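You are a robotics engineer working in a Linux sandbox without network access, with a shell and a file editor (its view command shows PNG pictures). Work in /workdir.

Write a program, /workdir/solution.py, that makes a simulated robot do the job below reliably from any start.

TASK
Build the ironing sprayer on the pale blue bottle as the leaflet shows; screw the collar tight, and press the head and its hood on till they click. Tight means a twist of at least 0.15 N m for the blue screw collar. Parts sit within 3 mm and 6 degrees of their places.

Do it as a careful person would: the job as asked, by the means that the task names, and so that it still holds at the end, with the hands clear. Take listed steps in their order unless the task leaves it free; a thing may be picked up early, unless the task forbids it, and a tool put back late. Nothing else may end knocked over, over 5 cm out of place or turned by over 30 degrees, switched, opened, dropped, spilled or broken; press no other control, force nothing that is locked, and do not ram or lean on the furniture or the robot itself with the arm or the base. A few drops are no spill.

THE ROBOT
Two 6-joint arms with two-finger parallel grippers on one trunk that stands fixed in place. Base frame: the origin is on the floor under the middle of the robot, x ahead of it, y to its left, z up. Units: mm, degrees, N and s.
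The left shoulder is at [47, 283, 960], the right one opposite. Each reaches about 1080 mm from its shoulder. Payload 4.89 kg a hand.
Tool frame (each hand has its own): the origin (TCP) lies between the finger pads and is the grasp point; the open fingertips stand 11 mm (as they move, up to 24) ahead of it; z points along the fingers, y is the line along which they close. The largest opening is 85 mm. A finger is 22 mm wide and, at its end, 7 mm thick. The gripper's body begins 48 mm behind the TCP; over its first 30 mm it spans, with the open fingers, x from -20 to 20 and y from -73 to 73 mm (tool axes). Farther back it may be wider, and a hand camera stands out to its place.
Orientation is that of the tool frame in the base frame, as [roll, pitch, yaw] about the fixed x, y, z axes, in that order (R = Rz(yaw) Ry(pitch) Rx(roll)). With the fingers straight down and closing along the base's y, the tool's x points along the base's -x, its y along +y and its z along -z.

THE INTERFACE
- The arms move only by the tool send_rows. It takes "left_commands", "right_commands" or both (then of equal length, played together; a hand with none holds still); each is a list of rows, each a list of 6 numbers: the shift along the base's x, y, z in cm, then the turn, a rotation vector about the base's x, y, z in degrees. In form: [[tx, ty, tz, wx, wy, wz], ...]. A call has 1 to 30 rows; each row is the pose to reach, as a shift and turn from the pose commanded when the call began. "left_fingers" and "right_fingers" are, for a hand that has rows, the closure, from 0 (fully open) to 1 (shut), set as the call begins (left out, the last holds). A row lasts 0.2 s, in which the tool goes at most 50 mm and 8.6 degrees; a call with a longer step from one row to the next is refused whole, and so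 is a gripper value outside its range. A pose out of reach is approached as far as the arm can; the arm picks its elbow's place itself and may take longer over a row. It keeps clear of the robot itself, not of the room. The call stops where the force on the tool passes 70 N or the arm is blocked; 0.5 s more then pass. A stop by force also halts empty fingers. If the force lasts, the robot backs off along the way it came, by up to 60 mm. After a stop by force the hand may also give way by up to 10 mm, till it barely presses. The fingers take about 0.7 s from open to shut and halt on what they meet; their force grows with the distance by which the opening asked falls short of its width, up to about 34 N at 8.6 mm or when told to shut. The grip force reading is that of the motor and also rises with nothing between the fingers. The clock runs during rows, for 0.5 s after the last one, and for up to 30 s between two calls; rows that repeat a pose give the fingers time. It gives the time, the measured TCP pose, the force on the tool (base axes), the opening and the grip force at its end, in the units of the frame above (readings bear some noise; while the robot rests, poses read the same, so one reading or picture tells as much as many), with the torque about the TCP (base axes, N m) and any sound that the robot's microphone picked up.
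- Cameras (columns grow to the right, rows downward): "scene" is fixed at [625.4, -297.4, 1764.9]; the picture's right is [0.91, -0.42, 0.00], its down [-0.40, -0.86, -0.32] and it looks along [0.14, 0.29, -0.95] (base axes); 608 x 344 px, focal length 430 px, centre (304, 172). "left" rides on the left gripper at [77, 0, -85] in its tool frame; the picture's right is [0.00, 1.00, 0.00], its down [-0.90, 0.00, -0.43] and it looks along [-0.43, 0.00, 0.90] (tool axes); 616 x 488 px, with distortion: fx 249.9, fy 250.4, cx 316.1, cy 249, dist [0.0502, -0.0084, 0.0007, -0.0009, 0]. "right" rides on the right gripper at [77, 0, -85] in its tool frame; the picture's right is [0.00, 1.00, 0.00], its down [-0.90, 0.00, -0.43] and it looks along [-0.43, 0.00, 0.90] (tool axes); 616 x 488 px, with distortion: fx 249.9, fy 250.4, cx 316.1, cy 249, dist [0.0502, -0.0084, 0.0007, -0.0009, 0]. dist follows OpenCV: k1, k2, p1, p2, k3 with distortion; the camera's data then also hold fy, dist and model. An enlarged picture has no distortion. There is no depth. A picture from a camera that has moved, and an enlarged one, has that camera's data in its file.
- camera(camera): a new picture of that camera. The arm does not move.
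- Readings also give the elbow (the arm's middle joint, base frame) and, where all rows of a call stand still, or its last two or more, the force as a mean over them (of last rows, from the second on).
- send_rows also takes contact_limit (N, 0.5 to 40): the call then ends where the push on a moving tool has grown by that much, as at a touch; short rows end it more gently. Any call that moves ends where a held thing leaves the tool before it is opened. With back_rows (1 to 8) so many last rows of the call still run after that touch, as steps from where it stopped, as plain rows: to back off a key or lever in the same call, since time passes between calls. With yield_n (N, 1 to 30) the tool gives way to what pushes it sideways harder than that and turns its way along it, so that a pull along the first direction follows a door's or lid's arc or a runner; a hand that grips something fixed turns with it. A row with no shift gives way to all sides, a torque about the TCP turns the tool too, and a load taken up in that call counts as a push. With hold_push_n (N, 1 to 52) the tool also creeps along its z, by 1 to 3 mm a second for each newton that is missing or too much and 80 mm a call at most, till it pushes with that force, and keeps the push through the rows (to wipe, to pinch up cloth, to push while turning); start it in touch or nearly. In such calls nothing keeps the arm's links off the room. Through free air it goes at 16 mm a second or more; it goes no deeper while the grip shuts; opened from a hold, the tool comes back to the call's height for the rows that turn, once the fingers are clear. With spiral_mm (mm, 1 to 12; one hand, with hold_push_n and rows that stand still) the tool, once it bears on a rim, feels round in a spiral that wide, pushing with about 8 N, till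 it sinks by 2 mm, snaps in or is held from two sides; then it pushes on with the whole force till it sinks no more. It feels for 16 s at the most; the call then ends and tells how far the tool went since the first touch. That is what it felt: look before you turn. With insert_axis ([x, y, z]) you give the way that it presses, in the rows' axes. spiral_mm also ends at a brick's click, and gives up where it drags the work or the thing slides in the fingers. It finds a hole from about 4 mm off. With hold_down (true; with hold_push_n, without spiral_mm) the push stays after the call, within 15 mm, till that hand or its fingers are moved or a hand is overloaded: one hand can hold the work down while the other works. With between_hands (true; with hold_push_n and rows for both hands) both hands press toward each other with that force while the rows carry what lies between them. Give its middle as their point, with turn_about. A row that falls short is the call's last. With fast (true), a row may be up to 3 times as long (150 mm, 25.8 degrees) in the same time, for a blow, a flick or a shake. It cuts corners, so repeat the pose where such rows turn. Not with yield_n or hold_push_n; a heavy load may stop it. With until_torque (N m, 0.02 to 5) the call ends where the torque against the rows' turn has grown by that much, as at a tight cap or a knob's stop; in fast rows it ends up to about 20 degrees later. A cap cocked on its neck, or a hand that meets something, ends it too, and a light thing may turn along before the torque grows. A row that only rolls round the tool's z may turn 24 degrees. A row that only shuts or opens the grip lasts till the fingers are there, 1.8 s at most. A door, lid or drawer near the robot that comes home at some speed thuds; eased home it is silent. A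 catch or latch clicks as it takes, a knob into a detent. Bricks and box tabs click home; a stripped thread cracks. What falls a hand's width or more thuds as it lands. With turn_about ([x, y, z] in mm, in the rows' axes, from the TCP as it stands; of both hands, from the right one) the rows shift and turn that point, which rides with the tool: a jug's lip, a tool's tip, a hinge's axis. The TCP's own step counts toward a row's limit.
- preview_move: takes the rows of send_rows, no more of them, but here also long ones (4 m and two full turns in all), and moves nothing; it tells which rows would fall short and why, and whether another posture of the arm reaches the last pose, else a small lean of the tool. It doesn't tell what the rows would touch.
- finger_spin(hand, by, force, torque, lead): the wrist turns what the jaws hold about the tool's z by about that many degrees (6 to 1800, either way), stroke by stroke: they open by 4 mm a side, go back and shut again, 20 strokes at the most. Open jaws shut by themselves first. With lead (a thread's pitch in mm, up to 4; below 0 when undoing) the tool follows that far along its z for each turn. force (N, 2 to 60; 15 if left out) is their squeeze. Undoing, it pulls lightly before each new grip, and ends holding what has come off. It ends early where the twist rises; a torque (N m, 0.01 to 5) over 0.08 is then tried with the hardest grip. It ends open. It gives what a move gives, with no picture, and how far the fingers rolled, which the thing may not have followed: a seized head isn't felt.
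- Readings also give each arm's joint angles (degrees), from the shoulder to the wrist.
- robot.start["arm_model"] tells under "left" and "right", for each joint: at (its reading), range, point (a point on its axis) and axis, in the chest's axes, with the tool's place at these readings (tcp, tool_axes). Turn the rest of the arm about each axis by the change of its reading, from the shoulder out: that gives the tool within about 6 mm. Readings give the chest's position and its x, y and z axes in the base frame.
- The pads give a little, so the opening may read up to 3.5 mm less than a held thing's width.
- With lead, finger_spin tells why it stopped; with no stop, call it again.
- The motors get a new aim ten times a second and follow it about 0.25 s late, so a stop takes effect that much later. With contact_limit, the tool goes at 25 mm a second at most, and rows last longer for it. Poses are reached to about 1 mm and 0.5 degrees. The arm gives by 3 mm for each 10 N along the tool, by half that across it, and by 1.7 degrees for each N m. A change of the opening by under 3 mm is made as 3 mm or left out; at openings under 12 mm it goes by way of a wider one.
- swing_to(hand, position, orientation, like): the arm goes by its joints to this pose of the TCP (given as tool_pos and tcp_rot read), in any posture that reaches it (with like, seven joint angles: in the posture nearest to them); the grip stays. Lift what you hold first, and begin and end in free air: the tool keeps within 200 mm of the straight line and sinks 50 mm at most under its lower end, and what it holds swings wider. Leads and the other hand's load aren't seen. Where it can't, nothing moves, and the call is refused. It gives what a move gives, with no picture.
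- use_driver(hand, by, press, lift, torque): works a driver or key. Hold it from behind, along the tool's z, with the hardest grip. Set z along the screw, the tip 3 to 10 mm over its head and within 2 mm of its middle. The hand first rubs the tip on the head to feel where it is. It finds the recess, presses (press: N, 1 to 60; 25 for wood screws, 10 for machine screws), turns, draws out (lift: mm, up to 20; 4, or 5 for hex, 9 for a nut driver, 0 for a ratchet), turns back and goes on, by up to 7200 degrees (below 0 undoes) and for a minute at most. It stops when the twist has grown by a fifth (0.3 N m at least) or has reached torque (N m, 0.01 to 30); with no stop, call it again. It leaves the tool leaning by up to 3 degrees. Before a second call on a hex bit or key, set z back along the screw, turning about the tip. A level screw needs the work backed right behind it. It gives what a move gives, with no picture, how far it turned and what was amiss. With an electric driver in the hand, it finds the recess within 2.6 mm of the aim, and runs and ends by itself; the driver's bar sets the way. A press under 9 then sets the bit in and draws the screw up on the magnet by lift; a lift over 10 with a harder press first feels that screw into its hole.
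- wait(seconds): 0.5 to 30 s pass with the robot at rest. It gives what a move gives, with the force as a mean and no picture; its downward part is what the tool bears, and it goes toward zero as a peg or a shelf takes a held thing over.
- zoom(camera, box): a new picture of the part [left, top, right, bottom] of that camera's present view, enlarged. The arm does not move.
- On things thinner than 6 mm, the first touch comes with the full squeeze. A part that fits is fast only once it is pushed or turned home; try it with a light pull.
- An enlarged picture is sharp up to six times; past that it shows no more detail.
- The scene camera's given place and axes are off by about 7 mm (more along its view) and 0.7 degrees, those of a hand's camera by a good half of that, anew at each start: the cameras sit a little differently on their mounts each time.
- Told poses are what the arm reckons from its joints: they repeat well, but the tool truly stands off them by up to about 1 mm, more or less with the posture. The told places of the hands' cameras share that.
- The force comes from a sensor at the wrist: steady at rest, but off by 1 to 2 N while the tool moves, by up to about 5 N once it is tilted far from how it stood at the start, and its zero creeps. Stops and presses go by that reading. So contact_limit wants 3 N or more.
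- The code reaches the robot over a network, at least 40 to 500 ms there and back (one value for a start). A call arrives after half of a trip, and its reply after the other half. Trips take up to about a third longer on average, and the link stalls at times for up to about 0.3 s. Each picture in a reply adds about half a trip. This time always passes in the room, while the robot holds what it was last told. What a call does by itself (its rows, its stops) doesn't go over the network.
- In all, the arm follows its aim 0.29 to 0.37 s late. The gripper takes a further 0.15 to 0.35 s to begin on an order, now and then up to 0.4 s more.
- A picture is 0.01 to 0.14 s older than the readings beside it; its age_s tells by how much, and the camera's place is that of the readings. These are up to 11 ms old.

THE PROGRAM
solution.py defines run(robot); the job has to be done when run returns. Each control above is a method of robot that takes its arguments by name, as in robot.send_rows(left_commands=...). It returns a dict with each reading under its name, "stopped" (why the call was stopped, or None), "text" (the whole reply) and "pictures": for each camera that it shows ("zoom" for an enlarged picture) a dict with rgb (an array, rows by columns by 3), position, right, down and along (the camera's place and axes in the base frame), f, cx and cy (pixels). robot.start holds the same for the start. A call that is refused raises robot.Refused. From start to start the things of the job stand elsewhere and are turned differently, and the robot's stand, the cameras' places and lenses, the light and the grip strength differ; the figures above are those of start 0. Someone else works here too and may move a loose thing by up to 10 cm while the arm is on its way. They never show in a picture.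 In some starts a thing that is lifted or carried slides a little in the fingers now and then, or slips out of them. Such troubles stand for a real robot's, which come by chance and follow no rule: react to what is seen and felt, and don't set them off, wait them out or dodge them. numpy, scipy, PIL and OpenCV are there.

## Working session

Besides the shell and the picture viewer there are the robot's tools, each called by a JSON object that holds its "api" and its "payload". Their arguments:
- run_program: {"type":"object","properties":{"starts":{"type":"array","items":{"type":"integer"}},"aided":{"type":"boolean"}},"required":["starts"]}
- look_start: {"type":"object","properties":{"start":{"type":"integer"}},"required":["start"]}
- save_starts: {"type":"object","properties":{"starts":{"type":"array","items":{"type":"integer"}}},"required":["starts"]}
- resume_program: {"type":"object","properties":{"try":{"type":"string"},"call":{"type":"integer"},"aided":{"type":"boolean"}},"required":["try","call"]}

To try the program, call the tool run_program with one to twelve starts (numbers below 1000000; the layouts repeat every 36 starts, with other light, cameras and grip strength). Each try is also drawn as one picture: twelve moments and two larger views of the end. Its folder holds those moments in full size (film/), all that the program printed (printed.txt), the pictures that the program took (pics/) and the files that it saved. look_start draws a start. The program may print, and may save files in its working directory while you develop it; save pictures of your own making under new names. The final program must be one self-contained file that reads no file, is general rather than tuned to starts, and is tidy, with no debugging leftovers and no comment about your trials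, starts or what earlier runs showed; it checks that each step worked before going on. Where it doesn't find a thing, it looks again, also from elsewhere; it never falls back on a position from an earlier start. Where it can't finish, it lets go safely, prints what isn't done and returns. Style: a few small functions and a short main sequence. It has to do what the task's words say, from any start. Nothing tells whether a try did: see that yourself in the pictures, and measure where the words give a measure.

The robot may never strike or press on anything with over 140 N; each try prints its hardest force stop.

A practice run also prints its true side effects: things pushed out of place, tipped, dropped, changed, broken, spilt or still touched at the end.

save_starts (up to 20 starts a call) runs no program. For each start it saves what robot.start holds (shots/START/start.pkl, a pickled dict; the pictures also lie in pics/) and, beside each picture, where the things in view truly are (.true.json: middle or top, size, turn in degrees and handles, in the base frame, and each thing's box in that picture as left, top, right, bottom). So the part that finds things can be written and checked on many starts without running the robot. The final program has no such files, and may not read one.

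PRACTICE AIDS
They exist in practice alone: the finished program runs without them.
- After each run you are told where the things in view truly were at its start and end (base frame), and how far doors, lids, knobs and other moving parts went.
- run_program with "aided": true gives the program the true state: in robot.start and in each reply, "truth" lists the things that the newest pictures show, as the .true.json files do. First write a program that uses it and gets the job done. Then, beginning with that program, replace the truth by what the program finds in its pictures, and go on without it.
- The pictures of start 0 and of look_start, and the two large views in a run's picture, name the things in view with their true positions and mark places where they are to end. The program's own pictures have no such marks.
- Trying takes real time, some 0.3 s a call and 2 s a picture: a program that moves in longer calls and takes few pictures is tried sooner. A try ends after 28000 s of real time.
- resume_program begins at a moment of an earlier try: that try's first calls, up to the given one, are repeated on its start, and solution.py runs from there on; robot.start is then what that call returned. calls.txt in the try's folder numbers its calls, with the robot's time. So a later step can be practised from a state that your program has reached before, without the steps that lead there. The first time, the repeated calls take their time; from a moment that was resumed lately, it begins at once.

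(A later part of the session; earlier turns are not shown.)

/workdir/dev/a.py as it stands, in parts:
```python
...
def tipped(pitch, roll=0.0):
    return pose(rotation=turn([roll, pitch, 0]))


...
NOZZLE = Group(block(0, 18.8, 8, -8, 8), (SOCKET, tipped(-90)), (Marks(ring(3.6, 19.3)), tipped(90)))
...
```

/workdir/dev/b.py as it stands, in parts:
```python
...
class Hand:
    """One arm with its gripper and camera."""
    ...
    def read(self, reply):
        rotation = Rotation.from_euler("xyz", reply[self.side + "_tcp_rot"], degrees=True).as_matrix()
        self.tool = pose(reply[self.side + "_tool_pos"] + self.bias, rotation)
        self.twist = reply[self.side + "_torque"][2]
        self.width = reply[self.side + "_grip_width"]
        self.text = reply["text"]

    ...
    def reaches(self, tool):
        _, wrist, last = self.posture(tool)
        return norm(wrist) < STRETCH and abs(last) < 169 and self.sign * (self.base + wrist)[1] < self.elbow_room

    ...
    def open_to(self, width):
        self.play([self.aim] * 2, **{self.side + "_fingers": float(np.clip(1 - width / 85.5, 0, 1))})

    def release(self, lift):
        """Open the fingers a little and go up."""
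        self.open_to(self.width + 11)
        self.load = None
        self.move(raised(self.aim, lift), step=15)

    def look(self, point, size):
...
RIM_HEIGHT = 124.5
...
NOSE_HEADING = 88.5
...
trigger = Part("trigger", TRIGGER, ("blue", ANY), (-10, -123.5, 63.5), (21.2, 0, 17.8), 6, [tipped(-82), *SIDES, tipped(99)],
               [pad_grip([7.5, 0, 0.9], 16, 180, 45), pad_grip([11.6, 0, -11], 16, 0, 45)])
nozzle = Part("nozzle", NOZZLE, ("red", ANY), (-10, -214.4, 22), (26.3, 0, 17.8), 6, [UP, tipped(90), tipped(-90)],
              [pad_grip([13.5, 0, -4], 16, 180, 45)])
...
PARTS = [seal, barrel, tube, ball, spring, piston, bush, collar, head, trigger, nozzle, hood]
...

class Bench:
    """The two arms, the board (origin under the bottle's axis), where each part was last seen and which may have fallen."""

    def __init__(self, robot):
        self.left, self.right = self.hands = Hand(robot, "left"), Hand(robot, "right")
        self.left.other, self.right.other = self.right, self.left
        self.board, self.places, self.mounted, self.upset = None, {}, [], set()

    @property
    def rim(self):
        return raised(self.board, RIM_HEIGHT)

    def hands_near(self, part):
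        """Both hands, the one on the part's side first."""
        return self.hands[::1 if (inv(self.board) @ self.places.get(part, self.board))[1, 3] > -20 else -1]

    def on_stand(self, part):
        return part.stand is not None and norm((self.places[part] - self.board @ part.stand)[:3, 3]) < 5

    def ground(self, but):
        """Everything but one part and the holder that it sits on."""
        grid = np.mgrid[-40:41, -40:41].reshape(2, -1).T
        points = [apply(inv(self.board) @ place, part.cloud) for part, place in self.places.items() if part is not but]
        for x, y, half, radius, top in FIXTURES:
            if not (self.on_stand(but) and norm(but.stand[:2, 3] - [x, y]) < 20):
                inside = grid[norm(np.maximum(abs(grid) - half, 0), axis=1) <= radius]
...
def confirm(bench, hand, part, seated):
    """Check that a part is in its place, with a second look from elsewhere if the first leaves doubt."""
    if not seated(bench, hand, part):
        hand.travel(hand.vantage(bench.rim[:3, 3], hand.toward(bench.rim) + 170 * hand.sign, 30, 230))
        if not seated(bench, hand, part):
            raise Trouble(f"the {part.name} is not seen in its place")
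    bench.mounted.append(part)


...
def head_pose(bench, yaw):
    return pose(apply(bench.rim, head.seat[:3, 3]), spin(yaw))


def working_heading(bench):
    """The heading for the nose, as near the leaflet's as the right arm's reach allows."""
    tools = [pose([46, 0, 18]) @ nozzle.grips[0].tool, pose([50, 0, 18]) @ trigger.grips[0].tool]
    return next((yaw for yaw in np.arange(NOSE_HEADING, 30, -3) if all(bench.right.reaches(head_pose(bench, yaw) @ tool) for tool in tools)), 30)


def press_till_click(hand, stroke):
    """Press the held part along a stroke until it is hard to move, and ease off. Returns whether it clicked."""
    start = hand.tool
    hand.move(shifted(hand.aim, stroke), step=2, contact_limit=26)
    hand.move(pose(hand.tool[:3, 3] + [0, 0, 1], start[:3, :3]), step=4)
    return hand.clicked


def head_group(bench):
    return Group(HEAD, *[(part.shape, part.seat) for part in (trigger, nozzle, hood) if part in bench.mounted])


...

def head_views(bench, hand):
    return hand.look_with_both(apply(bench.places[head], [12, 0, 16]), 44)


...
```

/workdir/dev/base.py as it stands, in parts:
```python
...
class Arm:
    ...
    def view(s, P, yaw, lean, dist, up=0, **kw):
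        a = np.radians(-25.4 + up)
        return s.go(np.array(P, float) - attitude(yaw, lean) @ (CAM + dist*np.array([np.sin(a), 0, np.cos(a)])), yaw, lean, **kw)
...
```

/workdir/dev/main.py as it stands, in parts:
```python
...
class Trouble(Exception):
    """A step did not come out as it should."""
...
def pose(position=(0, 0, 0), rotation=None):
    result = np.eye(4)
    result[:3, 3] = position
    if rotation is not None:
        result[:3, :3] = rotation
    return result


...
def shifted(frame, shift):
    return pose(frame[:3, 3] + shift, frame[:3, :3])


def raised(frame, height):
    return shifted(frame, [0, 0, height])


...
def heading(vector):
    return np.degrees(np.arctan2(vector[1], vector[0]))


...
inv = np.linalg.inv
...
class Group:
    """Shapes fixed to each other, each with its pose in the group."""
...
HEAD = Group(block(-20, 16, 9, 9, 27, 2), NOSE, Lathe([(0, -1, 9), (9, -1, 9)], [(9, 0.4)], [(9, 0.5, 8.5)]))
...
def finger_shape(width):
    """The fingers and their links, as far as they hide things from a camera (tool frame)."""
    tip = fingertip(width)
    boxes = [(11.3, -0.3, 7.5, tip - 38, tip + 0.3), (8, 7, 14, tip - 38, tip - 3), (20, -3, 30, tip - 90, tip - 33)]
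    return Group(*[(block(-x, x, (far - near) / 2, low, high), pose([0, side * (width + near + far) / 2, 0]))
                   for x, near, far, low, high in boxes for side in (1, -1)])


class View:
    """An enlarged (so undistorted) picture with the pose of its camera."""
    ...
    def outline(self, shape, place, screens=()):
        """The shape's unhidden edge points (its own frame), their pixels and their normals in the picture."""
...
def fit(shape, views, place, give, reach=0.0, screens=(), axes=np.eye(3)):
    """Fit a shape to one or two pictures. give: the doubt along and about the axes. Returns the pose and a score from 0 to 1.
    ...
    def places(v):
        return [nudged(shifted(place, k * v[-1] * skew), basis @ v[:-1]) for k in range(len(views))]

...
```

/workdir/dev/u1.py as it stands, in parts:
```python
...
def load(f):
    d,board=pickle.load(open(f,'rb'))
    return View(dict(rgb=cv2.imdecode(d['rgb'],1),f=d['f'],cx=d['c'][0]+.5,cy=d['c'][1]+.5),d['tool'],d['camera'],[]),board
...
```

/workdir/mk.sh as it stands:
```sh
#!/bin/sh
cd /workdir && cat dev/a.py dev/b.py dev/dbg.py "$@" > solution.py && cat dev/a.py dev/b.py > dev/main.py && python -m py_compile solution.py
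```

View /tmp/m.jpg

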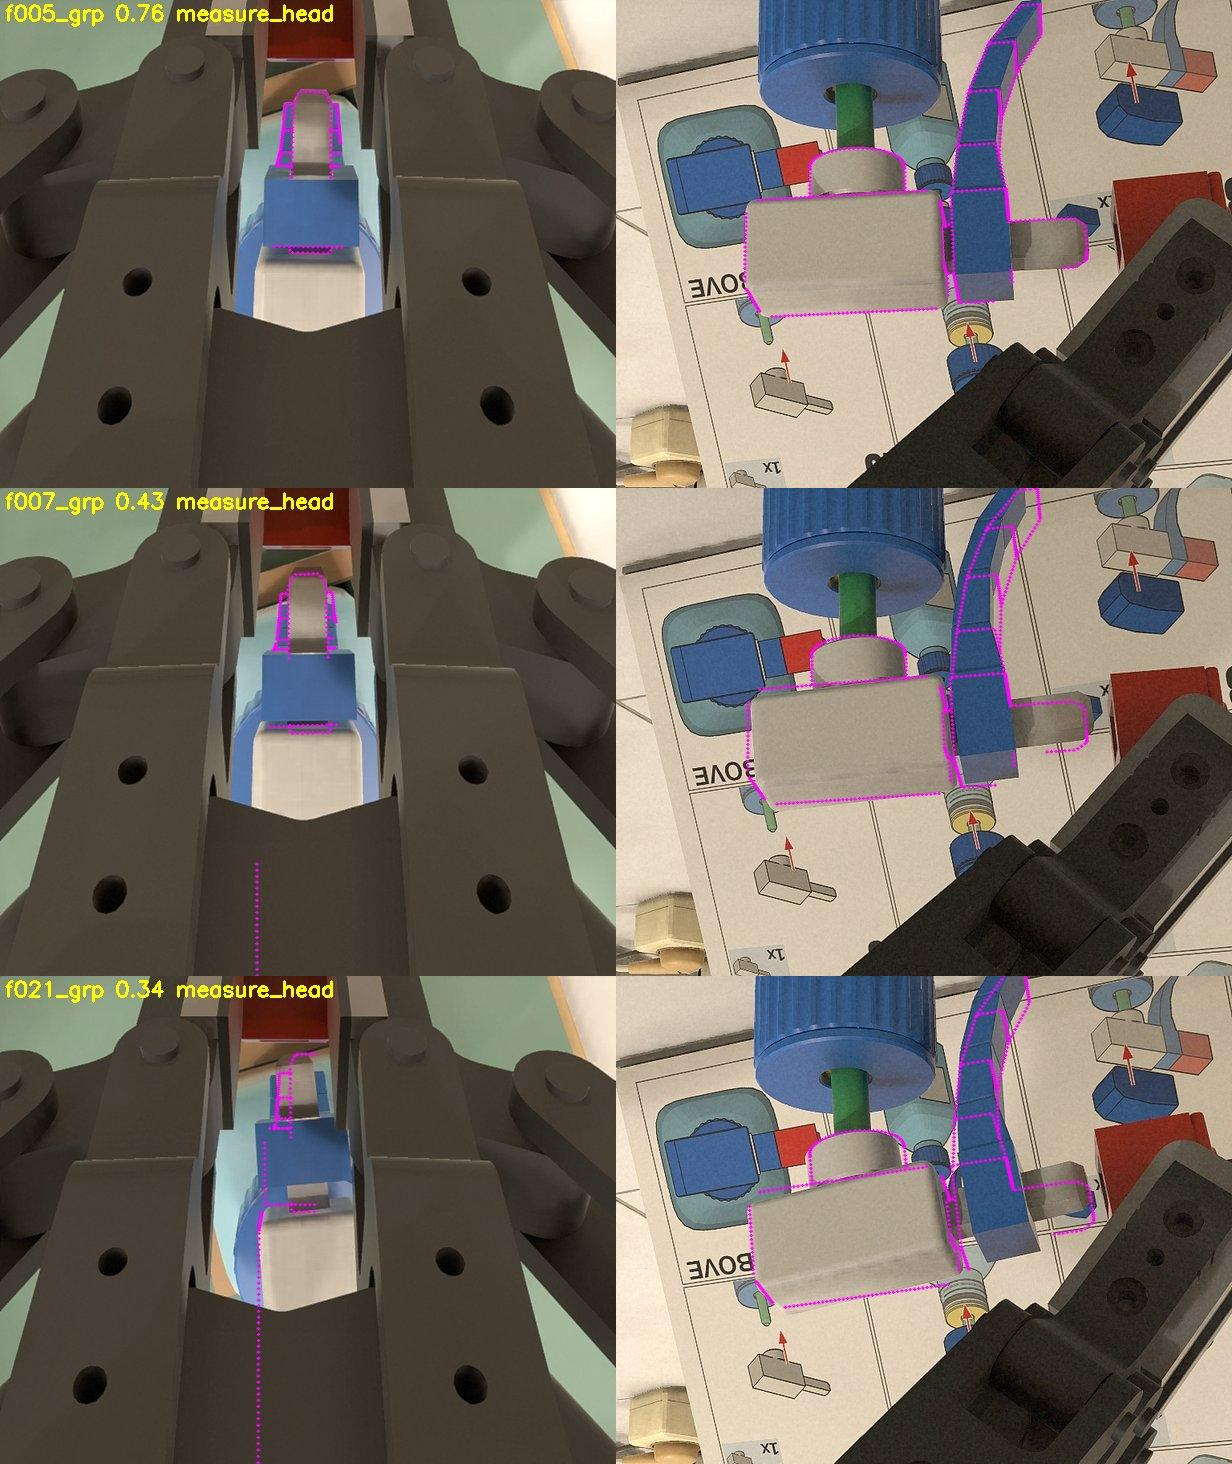

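```bash
cd /workdir; python - <<'E'
s=open('dev/b.py').read()
def between(a,b): 
    i=s.index(a); return s[i:s.index(b,i)]
s=s.replace('''        self.open_to(self.width + 11)
        self.load = None
''','''        self.load = None
        self.open_to(self.width + 11)
''')
s=s.replace(between('class Bench:','    def hands_near'),'''class Bench:
    """The two arms, the board (origin under the bottle's axis) and what is known of the parts: where each was last seen,
    which may have fallen over, how far those on the nose stand forward, and the steps done."""

    def __init__(self, robot):
        self.left, self.right = self.hands = Hand(robot, "left"), Hand(robot, "right")
        self.left.other, self.right.other = self.right, self.left
        self.board, self.places, self.upset, self.slack, self.done = None, {}, set(), {}, []

    @property
    def rim(self):
        return raised(self.board, RIM_HEIGHT)

    @property
    def mounted(self):
        return [part for part in PARTS if any(step.part is part for step in self.done)]

''')
s=s.replace('''            raise Trouble(f"the {part.name} is not seen in its place")
    bench.mounted.append(part)
''','''            raise Trouble(f"the {part.name} is not seen in its place")
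''')
s=s.replace(between('def working_heading','def press_till_click'),'''def working_heading(bench):
    """The heading for the nose, as near the leaflet's as the right arm's reach allows with some to spare."""
    tools = [pose([46, 0, 18]) @ nozzle.grips[0].tool, pose([50, 0, 18]) @ trigger.grips[0].tool]
    for yaw in np.arange(NOSE_HEADING, 20, -3):
        if all(bench.right.reaches(head_pose(bench, yaw + 2) @ tool) for tool in tools):
            break
    return yaw


def nose_heading(bench):
    return heading(bench.places[head][:3, 0])


''')
s=s.replace(between('def head_group','def head_views'),'''def head_group(bench, parts):
    return Group(HEAD, *[(part.shape, shifted(part.seat, [bench.slack.get(part, 0), 0, 0])) for part in parts])


def on_head(bench):
    return [part for part in (trigger, nozzle, hood) if part in bench.mounted]


def measure_head(bench, views, parts, screens=()):
    """Note where the head, which can swivel and nod, is just now, and how far the parts on it stand forward.
    Returns the parts that are seen, the head among them."""
    give, fits = [1.5, 1.5, 1, 2, 2, 4], []
    for swivel in (0, 3, -3, 7, -7, 12, -12, 18, -18):
        fits.append(fit(head_group(bench, parts), views, head_pose(bench, nose_heading(bench) + swivel), give, 4, screens))
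        if fits[-1][1] > 0.72:
            break
    place, seen = max(fits, key=lambda each: each[1])[0], {}
    for part in [head, *parts]:
        seat = place if part is head else place @ part.seat @ pose([4 * (part is not hood), 0, 0])
        hiding = [*screens, (head_group(bench, [each for each in parts if each is not part]), place)][:None if part is not head or parts else -1]
        found, score = fit(part.shape, views, seat, [3, 0.3, 0.3, 0, 0, 0], 8, hiding, place[:3, :3])
        if score > 0.4:
            seen[part] = (inv(place) @ found)[0, 3]
    if head not in seen:
        raise Trouble("the head is not seen")
    bench.slack.update({part: seen[part] - seen[head] - part.seat[0, 3] for part in parts if part in seen})
    parts = [part for part in parts if part in seen]
    bench.places[head] = fit(head_group(bench, parts), views, place @ pose([seen[head], 0, 0]), give, 0, screens)[0]
    return parts


''')
open('dev/b.py','w').write(s)
E
cat > dev/v1.py <<'E'
import sys; sys.path.insert(0,'dev'); sys.path.insert(0,'.')
from main import *
import main, pickle, glob, time
from PIL import Image
np.set_printoptions(precision=2,suppress=True,linewidth=170)
class Fake: start=pickle.load(open('shots/0/start.pkl','rb'))
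def loadfit(f):
    vs,place,out,by=pickle.load(open(f,'rb'))
    views=[View(dict(rgb=cv2.imdecode(d['rgb'],1),f=d['f'],cx=d['c'][0]+.5,cy=d['c'][1]+.5),d['tool'],d['camera'],[(finger_shape(w),t) for w,t,_ in d['hands']]) for d in vs]
    return views,place,out,by,vs[0]['hands']
def overlay(shape,view,place,screens=()):
    im=np.ascontiguousarray((255*(view.rgb/255.)**.8).astype('u1'))
    _,px,_=view.outline(shape,place,screens)
    for p in px: cv2.circle(im,(int(round(p[0]*8)),int(round(p[1]*8))),8,(255,0,255),-1,cv2.LINE_AA,3)
    return im
def bench_from(statefile):
    st=eval(open(statefile).read()); b=Bench(Fake); by={p.name:p for p in PARTS}
    b.board=np.array(st['board']); b.places={by[n]:np.array(q) for n,q in st['places'].items()}
    return b
E
```

```text
(no output)
```

```bash
cd /workdir; python - <<'E'
s=open('dev/b.py').read()
def between(a,b): 
    i=s.index(a); return s[i:s.index(b,i)]
s=s.replace(between('def head_group','def head_views'),'''def on_head(bench):
    return [part for part in (trigger, nozzle, hood) if part in bench.mounted]


def head_group(bench, parts):
    """The head with some of its parts."""
    return Group(HEAD, *[(part.shape, shifted(part.seat, [bench.slack.get(part, 0), 0, 0])) for part in parts])


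def measure_head(bench, views, parts, screens=()):
    """Note where the head, which can swivel and nod, is just now, and how far each of these parts stands forward on it.
    Returns those of them that are seen."""
    give, fits, along = [1.5, 1.5, 1, 2, 2, 4], [], {}
    for swivel in (0, 3, -3, 7, -7, 12, -12, 18, -18):
        fits.append(fit(head_group(bench, parts), views, head_pose(bench, nose_heading(bench) + swivel), give, 4, screens))
        if fits[-1][1] > 0.72:
            break
    place = max(fits, key=lambda each: each[1])[0]
    members = [(shape, place @ seat) for shape, seat in head_group(bench, parts).members]
    for k, part in enumerate([head, *parts]):
        found, score = fit(part.shape, views, members[k][1], [3, 0.3, 0.3, 0.3, 1, 0.3], 10,
                           [*screens, *members[:k], *members[k + 1:]], place[:3, :3])
        if score > 0.4:
            along[part] = (inv(place) @ found)[0, 3]
    if head not in along:
        raise Trouble("the head is not seen")
    parts = [part for part in parts if part in along]
    bench.slack.update({part: along[part] - along[head] - part.seat[0, 3] for part in parts})
    bench.places[head] = fit(head_group(bench, parts), views, place @ pose([along[head], 0, 0]), give, 0, screens)[0]
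    return parts


''')
open('dev/b.py','w').write(s)
E
./mk.sh; cat > dev/v2.py <<'E'
from v1 import *
b=bench_from('runs/031_start29/state0480.txt')
_fit=main.fit; S=[]
def f(*a,**k):
    r=_fit(*a,**k); S.append(round(r[1],2)); return r
main.fit=f; ims=[]
for fn in sorted(glob.glob('runs/033_start29/f*.pkl')):
    views,place,out,by,hands=loadfit(fn)
    if by!='measure_head': continue
    held=hands[0][1]@inv(hands[0][2]); S.clear(); t=time.time()
    try: r=measure_head(b,views,[trigger],[(NOZZLE,held)])
    except Trouble as e: r=[]; print(e)
    p=b.places[head]; print(fn[-12:],p[:3,3],'pitch/roll',np.degrees(p[2,:2]),round(nose_heading(b),1),len(r),round(b.slack.get(trigger,9),1),S,f'{time.time()-t:.0f}s')
    if fn[-12:-8] in('f007','f021','f031'): ims.append(np.hstack([overlay(head_group(b,[trigger]),v,p,[(NOZZLE,held)]) for v in views]))
Image.fromarray(np.vstack(ims)).save('/tmp/m.jpg')
E
cd /workdir; PYTHONPATH=dev python dev/v2.py
```

```text
Traceback (most recent call last):
  File "/workdir/dev/v2.py", line 1, in <module>
    from v1 import *
  File "/workdir/dev/v1.py", line 2, in <module>
    from main import *
  File "/workdir/dev/main.py", line 6, in <module>
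    import cv2
ModuleNotFoundError: No module named 'cv2'
```

View /tmp/m.jpg

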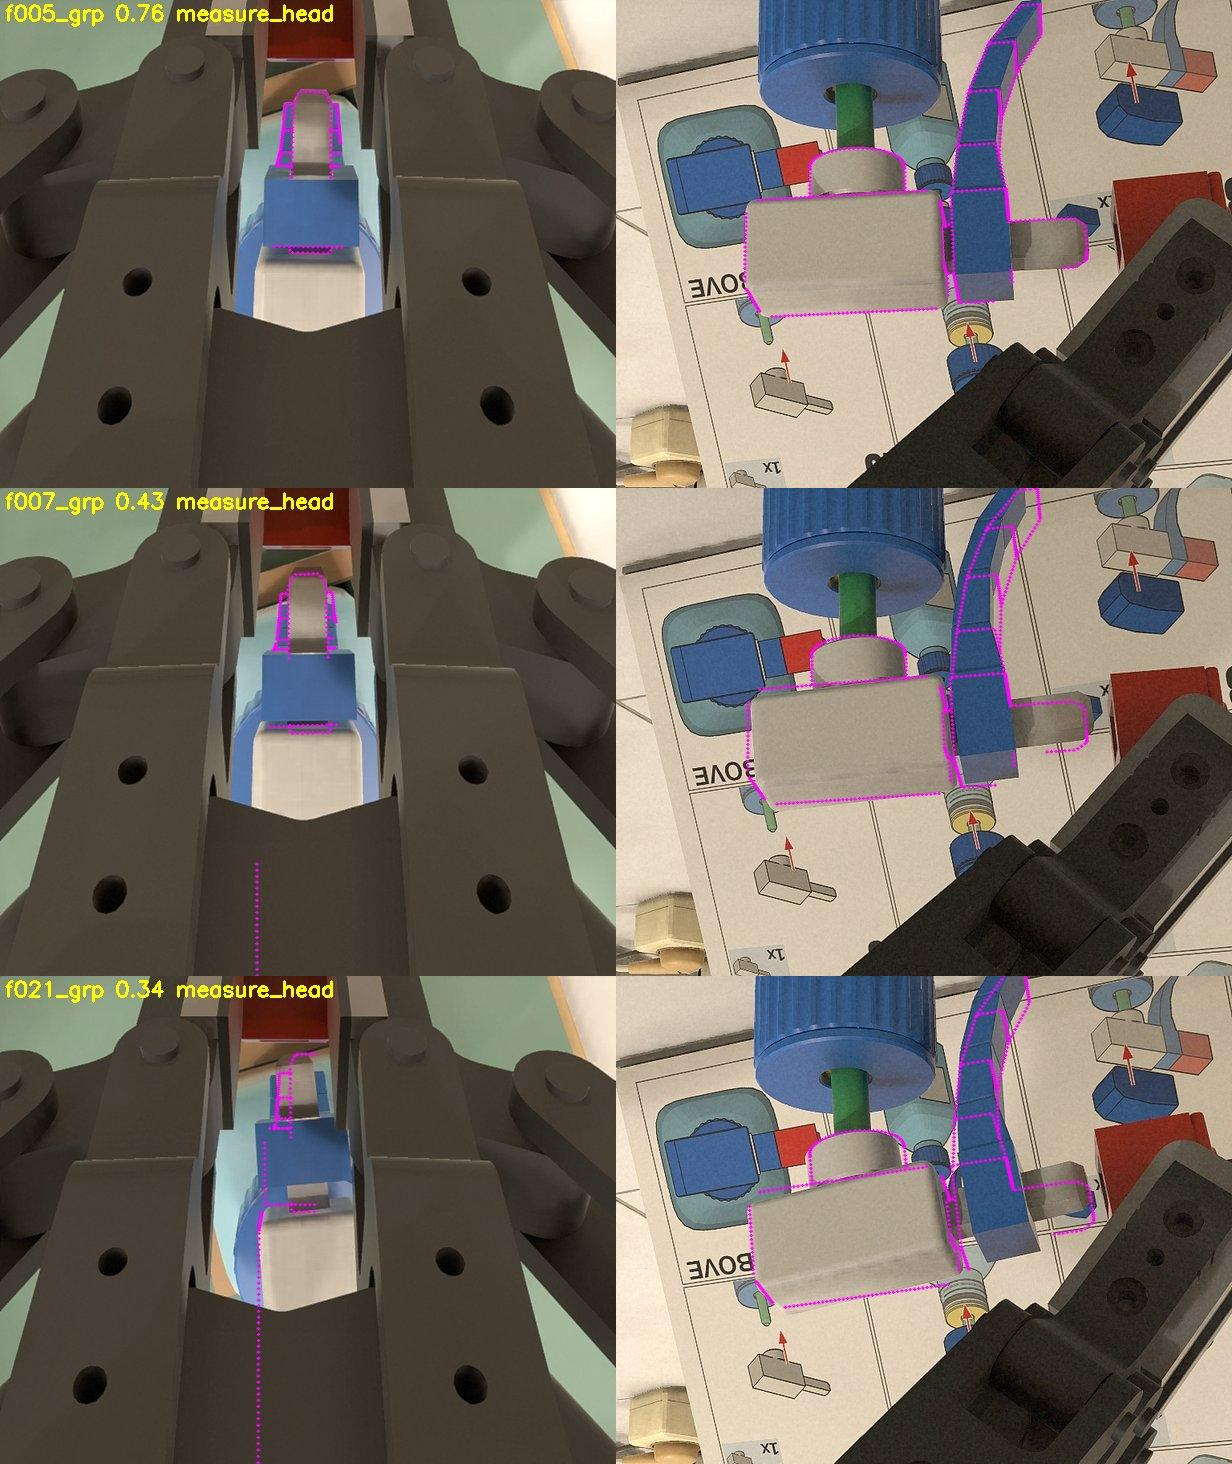

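```bash
cd /workdir; python dev/v2.py
```

```text
f001_grp.pkl [935.21   1.01 912.93] pitch/roll [-0.38 -1.22] 72.9 1 1.8 [0.71, 0.71, 0.48, 0.66, 0.46, 0.34, 0.43, 0.31, 0.35, 0.74, 0.82, 0.78] 7s
f003_grp.pkl [935.25   1.2  912.96] pitch/roll [-0.93 -1.3 ] 73.1 1 1.9 [0.77, 0.8, 0.81, 0.78] 2s
f005_grp.pkl [935.27   1.   912.81] pitch/roll [-0.11 -1.04] 72.6 1 1.8 [0.78, 0.77, 0.81, 0.76] 1s
f007_grp.pkl [933.63   0.77 913.58] pitch/roll [-4.07 -0.47] 73.8 1 0.7 [0.44, 0.46, 0.44, 0.47, 0.29, 0.43, 0.24, 0.4, 0.27, 0.52, 0.51, 0.66] 7s
f009_grp.pkl [935.83  -0.64 912.91] pitch/roll [-1.89 -1.17] 79.0 1 2.2 [0.45, 0.44, 0.44, 0.46, 0.37, 0.44, 0.3, 0.33, 0.31, 0.52, 0.49, 0.47] 7s
f011_grp.pkl [935.96  -0.05 912.81] pitch/roll [-1.36 -1.32] 80.0 1 1.6 [0.42, 0.43, 0.37, 0.38, 0.39, 0.34, 0.33, 0.29, 0.23, 0.5, 0.45, 0.44] 7s
f013_grp.pkl [937.24   0.03 912.39] pitch/roll [-1.86 -2.28] 77.4 1 1.5 [0.5, 0.42, 0.54, 0.37, 0.48, 0.3, 0.38, 0.3, 0.35, 0.58, 0.49, 0.54] 8s
f015_grp.pkl [934.87   0.61 913.31] pitch/roll [-0.16  0.58] 85.4 0 1.5 [0.4, 0.39, 0.39, 0.39, 0.39, 0.41, 0.34, 0.3, 0.33, 0.47, 0.32, 0.49] 8s
f017_grp.pkl [935.63   0.74 912.92] pitch/roll [-1.52 -0.2 ] 83.1 1 0.7 [0.4, 0.36, 0.39, 0.36, 0.39, 0.33, 0.37, 0.26, 0.34, 0.44, 0.46, 0.42] 7s
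the head is not seen
f019_grp.pkl [935.63   0.74 912.92] pitch/roll [-1.52 -0.2 ] 83.1 0 0.7 [0.29, 0.26, 0.29, 0.23, 0.28, 0.23, 0.27, 0.28, 0.22, 0.34, 0.29] 6s
the head is not seen
f021_grp.pkl [935.63   0.74 912.92] pitch/roll [-1.52 -0.2 ] 83.1 0 0.7 [0.35, 0.3, 0.36, 0.28, 0.28, 0.31, 0.31, 0.3, 0.26, 0.39, 0.38] 7s
the head is not seen
f023_grp.pkl [935.63   0.74 912.92] pitch/roll [-1.52 -0.2 ] 83.1 0 0.7 [0.31, 0.28, 0.31, 0.31, 0.26, 0.27, 0.24, 0.28, 0.25, 0.34, 0.29] 6s
f025_grp.pkl [935.24   0.97 912.76] pitch/roll [-1.37 -1.33] 83.0 0 0.7 [0.35, 0.32, 0.3, 0.29, 0.29, 0.31, 0.27, 0.33, 0.25, 0.41, 0.39, 0.39] 6s
f027_grp.pkl [935.11   2.12 912.97] pitch/roll [-1.57 -1.48] 85.6 1 1.7 [0.32, 0.38, 0.34, 0.31, 0.33, 0.29, 0.25, 0.33, 0.27, 0.41, 0.44, 0.41] 8s
f029_grp.pkl [936.7    0.26 912.61] pitch/roll [-1.89  0.48] 101.1 1 3.4 [0.34, 0.34, 0.29, 0.35, 0.24, 0.34, 0.3, 0.36, 0.25, 0.44, 0.42, 0.43] 7s
f031_grp.pkl [935.08   1.72 913.42] pitch/roll [-3.99 -0.7 ] 105.4 0 3.4 [0.28, 0.29, 0.23, 0.35, 0.33, 0.33, 0.28, 0.33, 0.25, 0.47, 0.37, 0.42] 7s
```

```bash
cd /workdir; python - <<'E'
s=open('dev/b.py').read()
def between(a,b): 
    i=s.index(a); return s[i:s.index(b,i)]
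s=s.replace(between("    for swivel in (0, 3, -3, 7","        if fits[-1][1] > 0.72"),'''    starts = sorted(product((0, 3, -3, 7, -7, 12, -12), (0, 3, -3, 6.5, 10)), key=norm)
    for start in [bench.places[head]] + [head_pose(bench, nose_heading(bench) + swivel) @ tipped(nod) for swivel, nod in starts]:
        fits.append(fit(head_group(bench, parts), views, start, give, 4, screens))
''').replace("fits[-1][1] > 0.72","fits[-1][1] > 0.66")
open('dev/b.py','w').write(s)
E
./mk.sh; sed -i 's/,S,f/,len(S),max(S[:-3]),S[-3:],f/' dev/v2.py; python dev/v2.py
```

```text
f001_grp.pkl [935.21   1.09 912.94] pitch/roll [-0.38 -1.24] 72.9 1 1.7 4 0.71 [0.78, 0.85, 0.75] 1s
f003_grp.pkl [935.25   1.19 912.96] pitch/roll [-0.93 -1.32] 73.1 1 1.9 4 0.76 [0.8, 0.81, 0.78] 1s
f005_grp.pkl [935.27   1.   912.81] pitch/roll [-0.12 -1.09] 72.5 1 1.8 4 0.78 [0.78, 0.81, 0.75] 1s
f007_grp.pkl [934.78   0.47 913.07] pitch/roll [-4.42 -0.62] 72.7 1 1.0 10 0.66 [0.7, 0.82, 0.78] 5s
f009_grp.pkl [934.98   0.29 913.07] pitch/roll [-4.13 -0.86] 72.7 1 1.3 4 0.69 [0.83, 0.74, 0.77] 2s
f011_grp.pkl [934.91   0.51 913.06] pitch/roll [-4.07 -0.42] 72.9 1 0.8 4 0.69 [0.75, 0.82, 0.81] 2s
f013_grp.pkl [934.97   0.59 913.05] pitch/roll [-3.98 -0.91] 71.6 1 1.1 4 0.67 [0.82, 0.85, 0.78] 2s
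f015_grp.pkl [935.11   0.32 913.11] pitch/roll [-4.27 -0.48] 73.4 1 1.9 10 0.68 [0.7, 0.88, 0.78] 6s
f017_grp.pkl [934.94   0.57 913.07] pitch/roll [-4.09 -0.53] 75.9 1 2.3 4 0.66 [0.73, 0.84, 0.75] 2s
f019_grp.pkl [934.23   0.67 913.37] pitch/roll [-8.32 -0.15] 80.2 1 8.8 39 0.47 [0.73, 0.69, 0.75] 23s
f021_grp.pkl [934.89   0.3  913.41] pitch/roll [-8.22 -0.48] 81.0 1 4.6 39 0.54 [0.77, 0.78, 0.76] 20s
f023_grp.pkl [935.03   0.44 913.42] pitch/roll [-7.76 -0.37] 81.5 1 7.3 39 0.61 [0.79, 0.79, 0.74] 17s
f025_grp.pkl [934.82   0.67 913.42] pitch/roll [-7.92 -0.67] 82.7 1 3.8 39 0.5 [0.78, 0.74, 0.74] 17s
f027_grp.pkl [934.69   0.06 913.45] pitch/roll [-6.79 -1.12] 85.3 1 4.0 4 0.71 [0.76, 0.7, 0.71] 1s
f029_grp.pkl [934.87   0.73 913.29] pitch/roll [-5.39 -0.24] 91.3 1 2.5 39 0.51 [0.55, 0.57, 0.62] 25s
f031_grp.pkl [935.42   0.2  913.34] pitch/roll [-9.88  0.02] 92.8 1 2.7 39 0.66 [0.8, 0.67, 0.68] 27s
```

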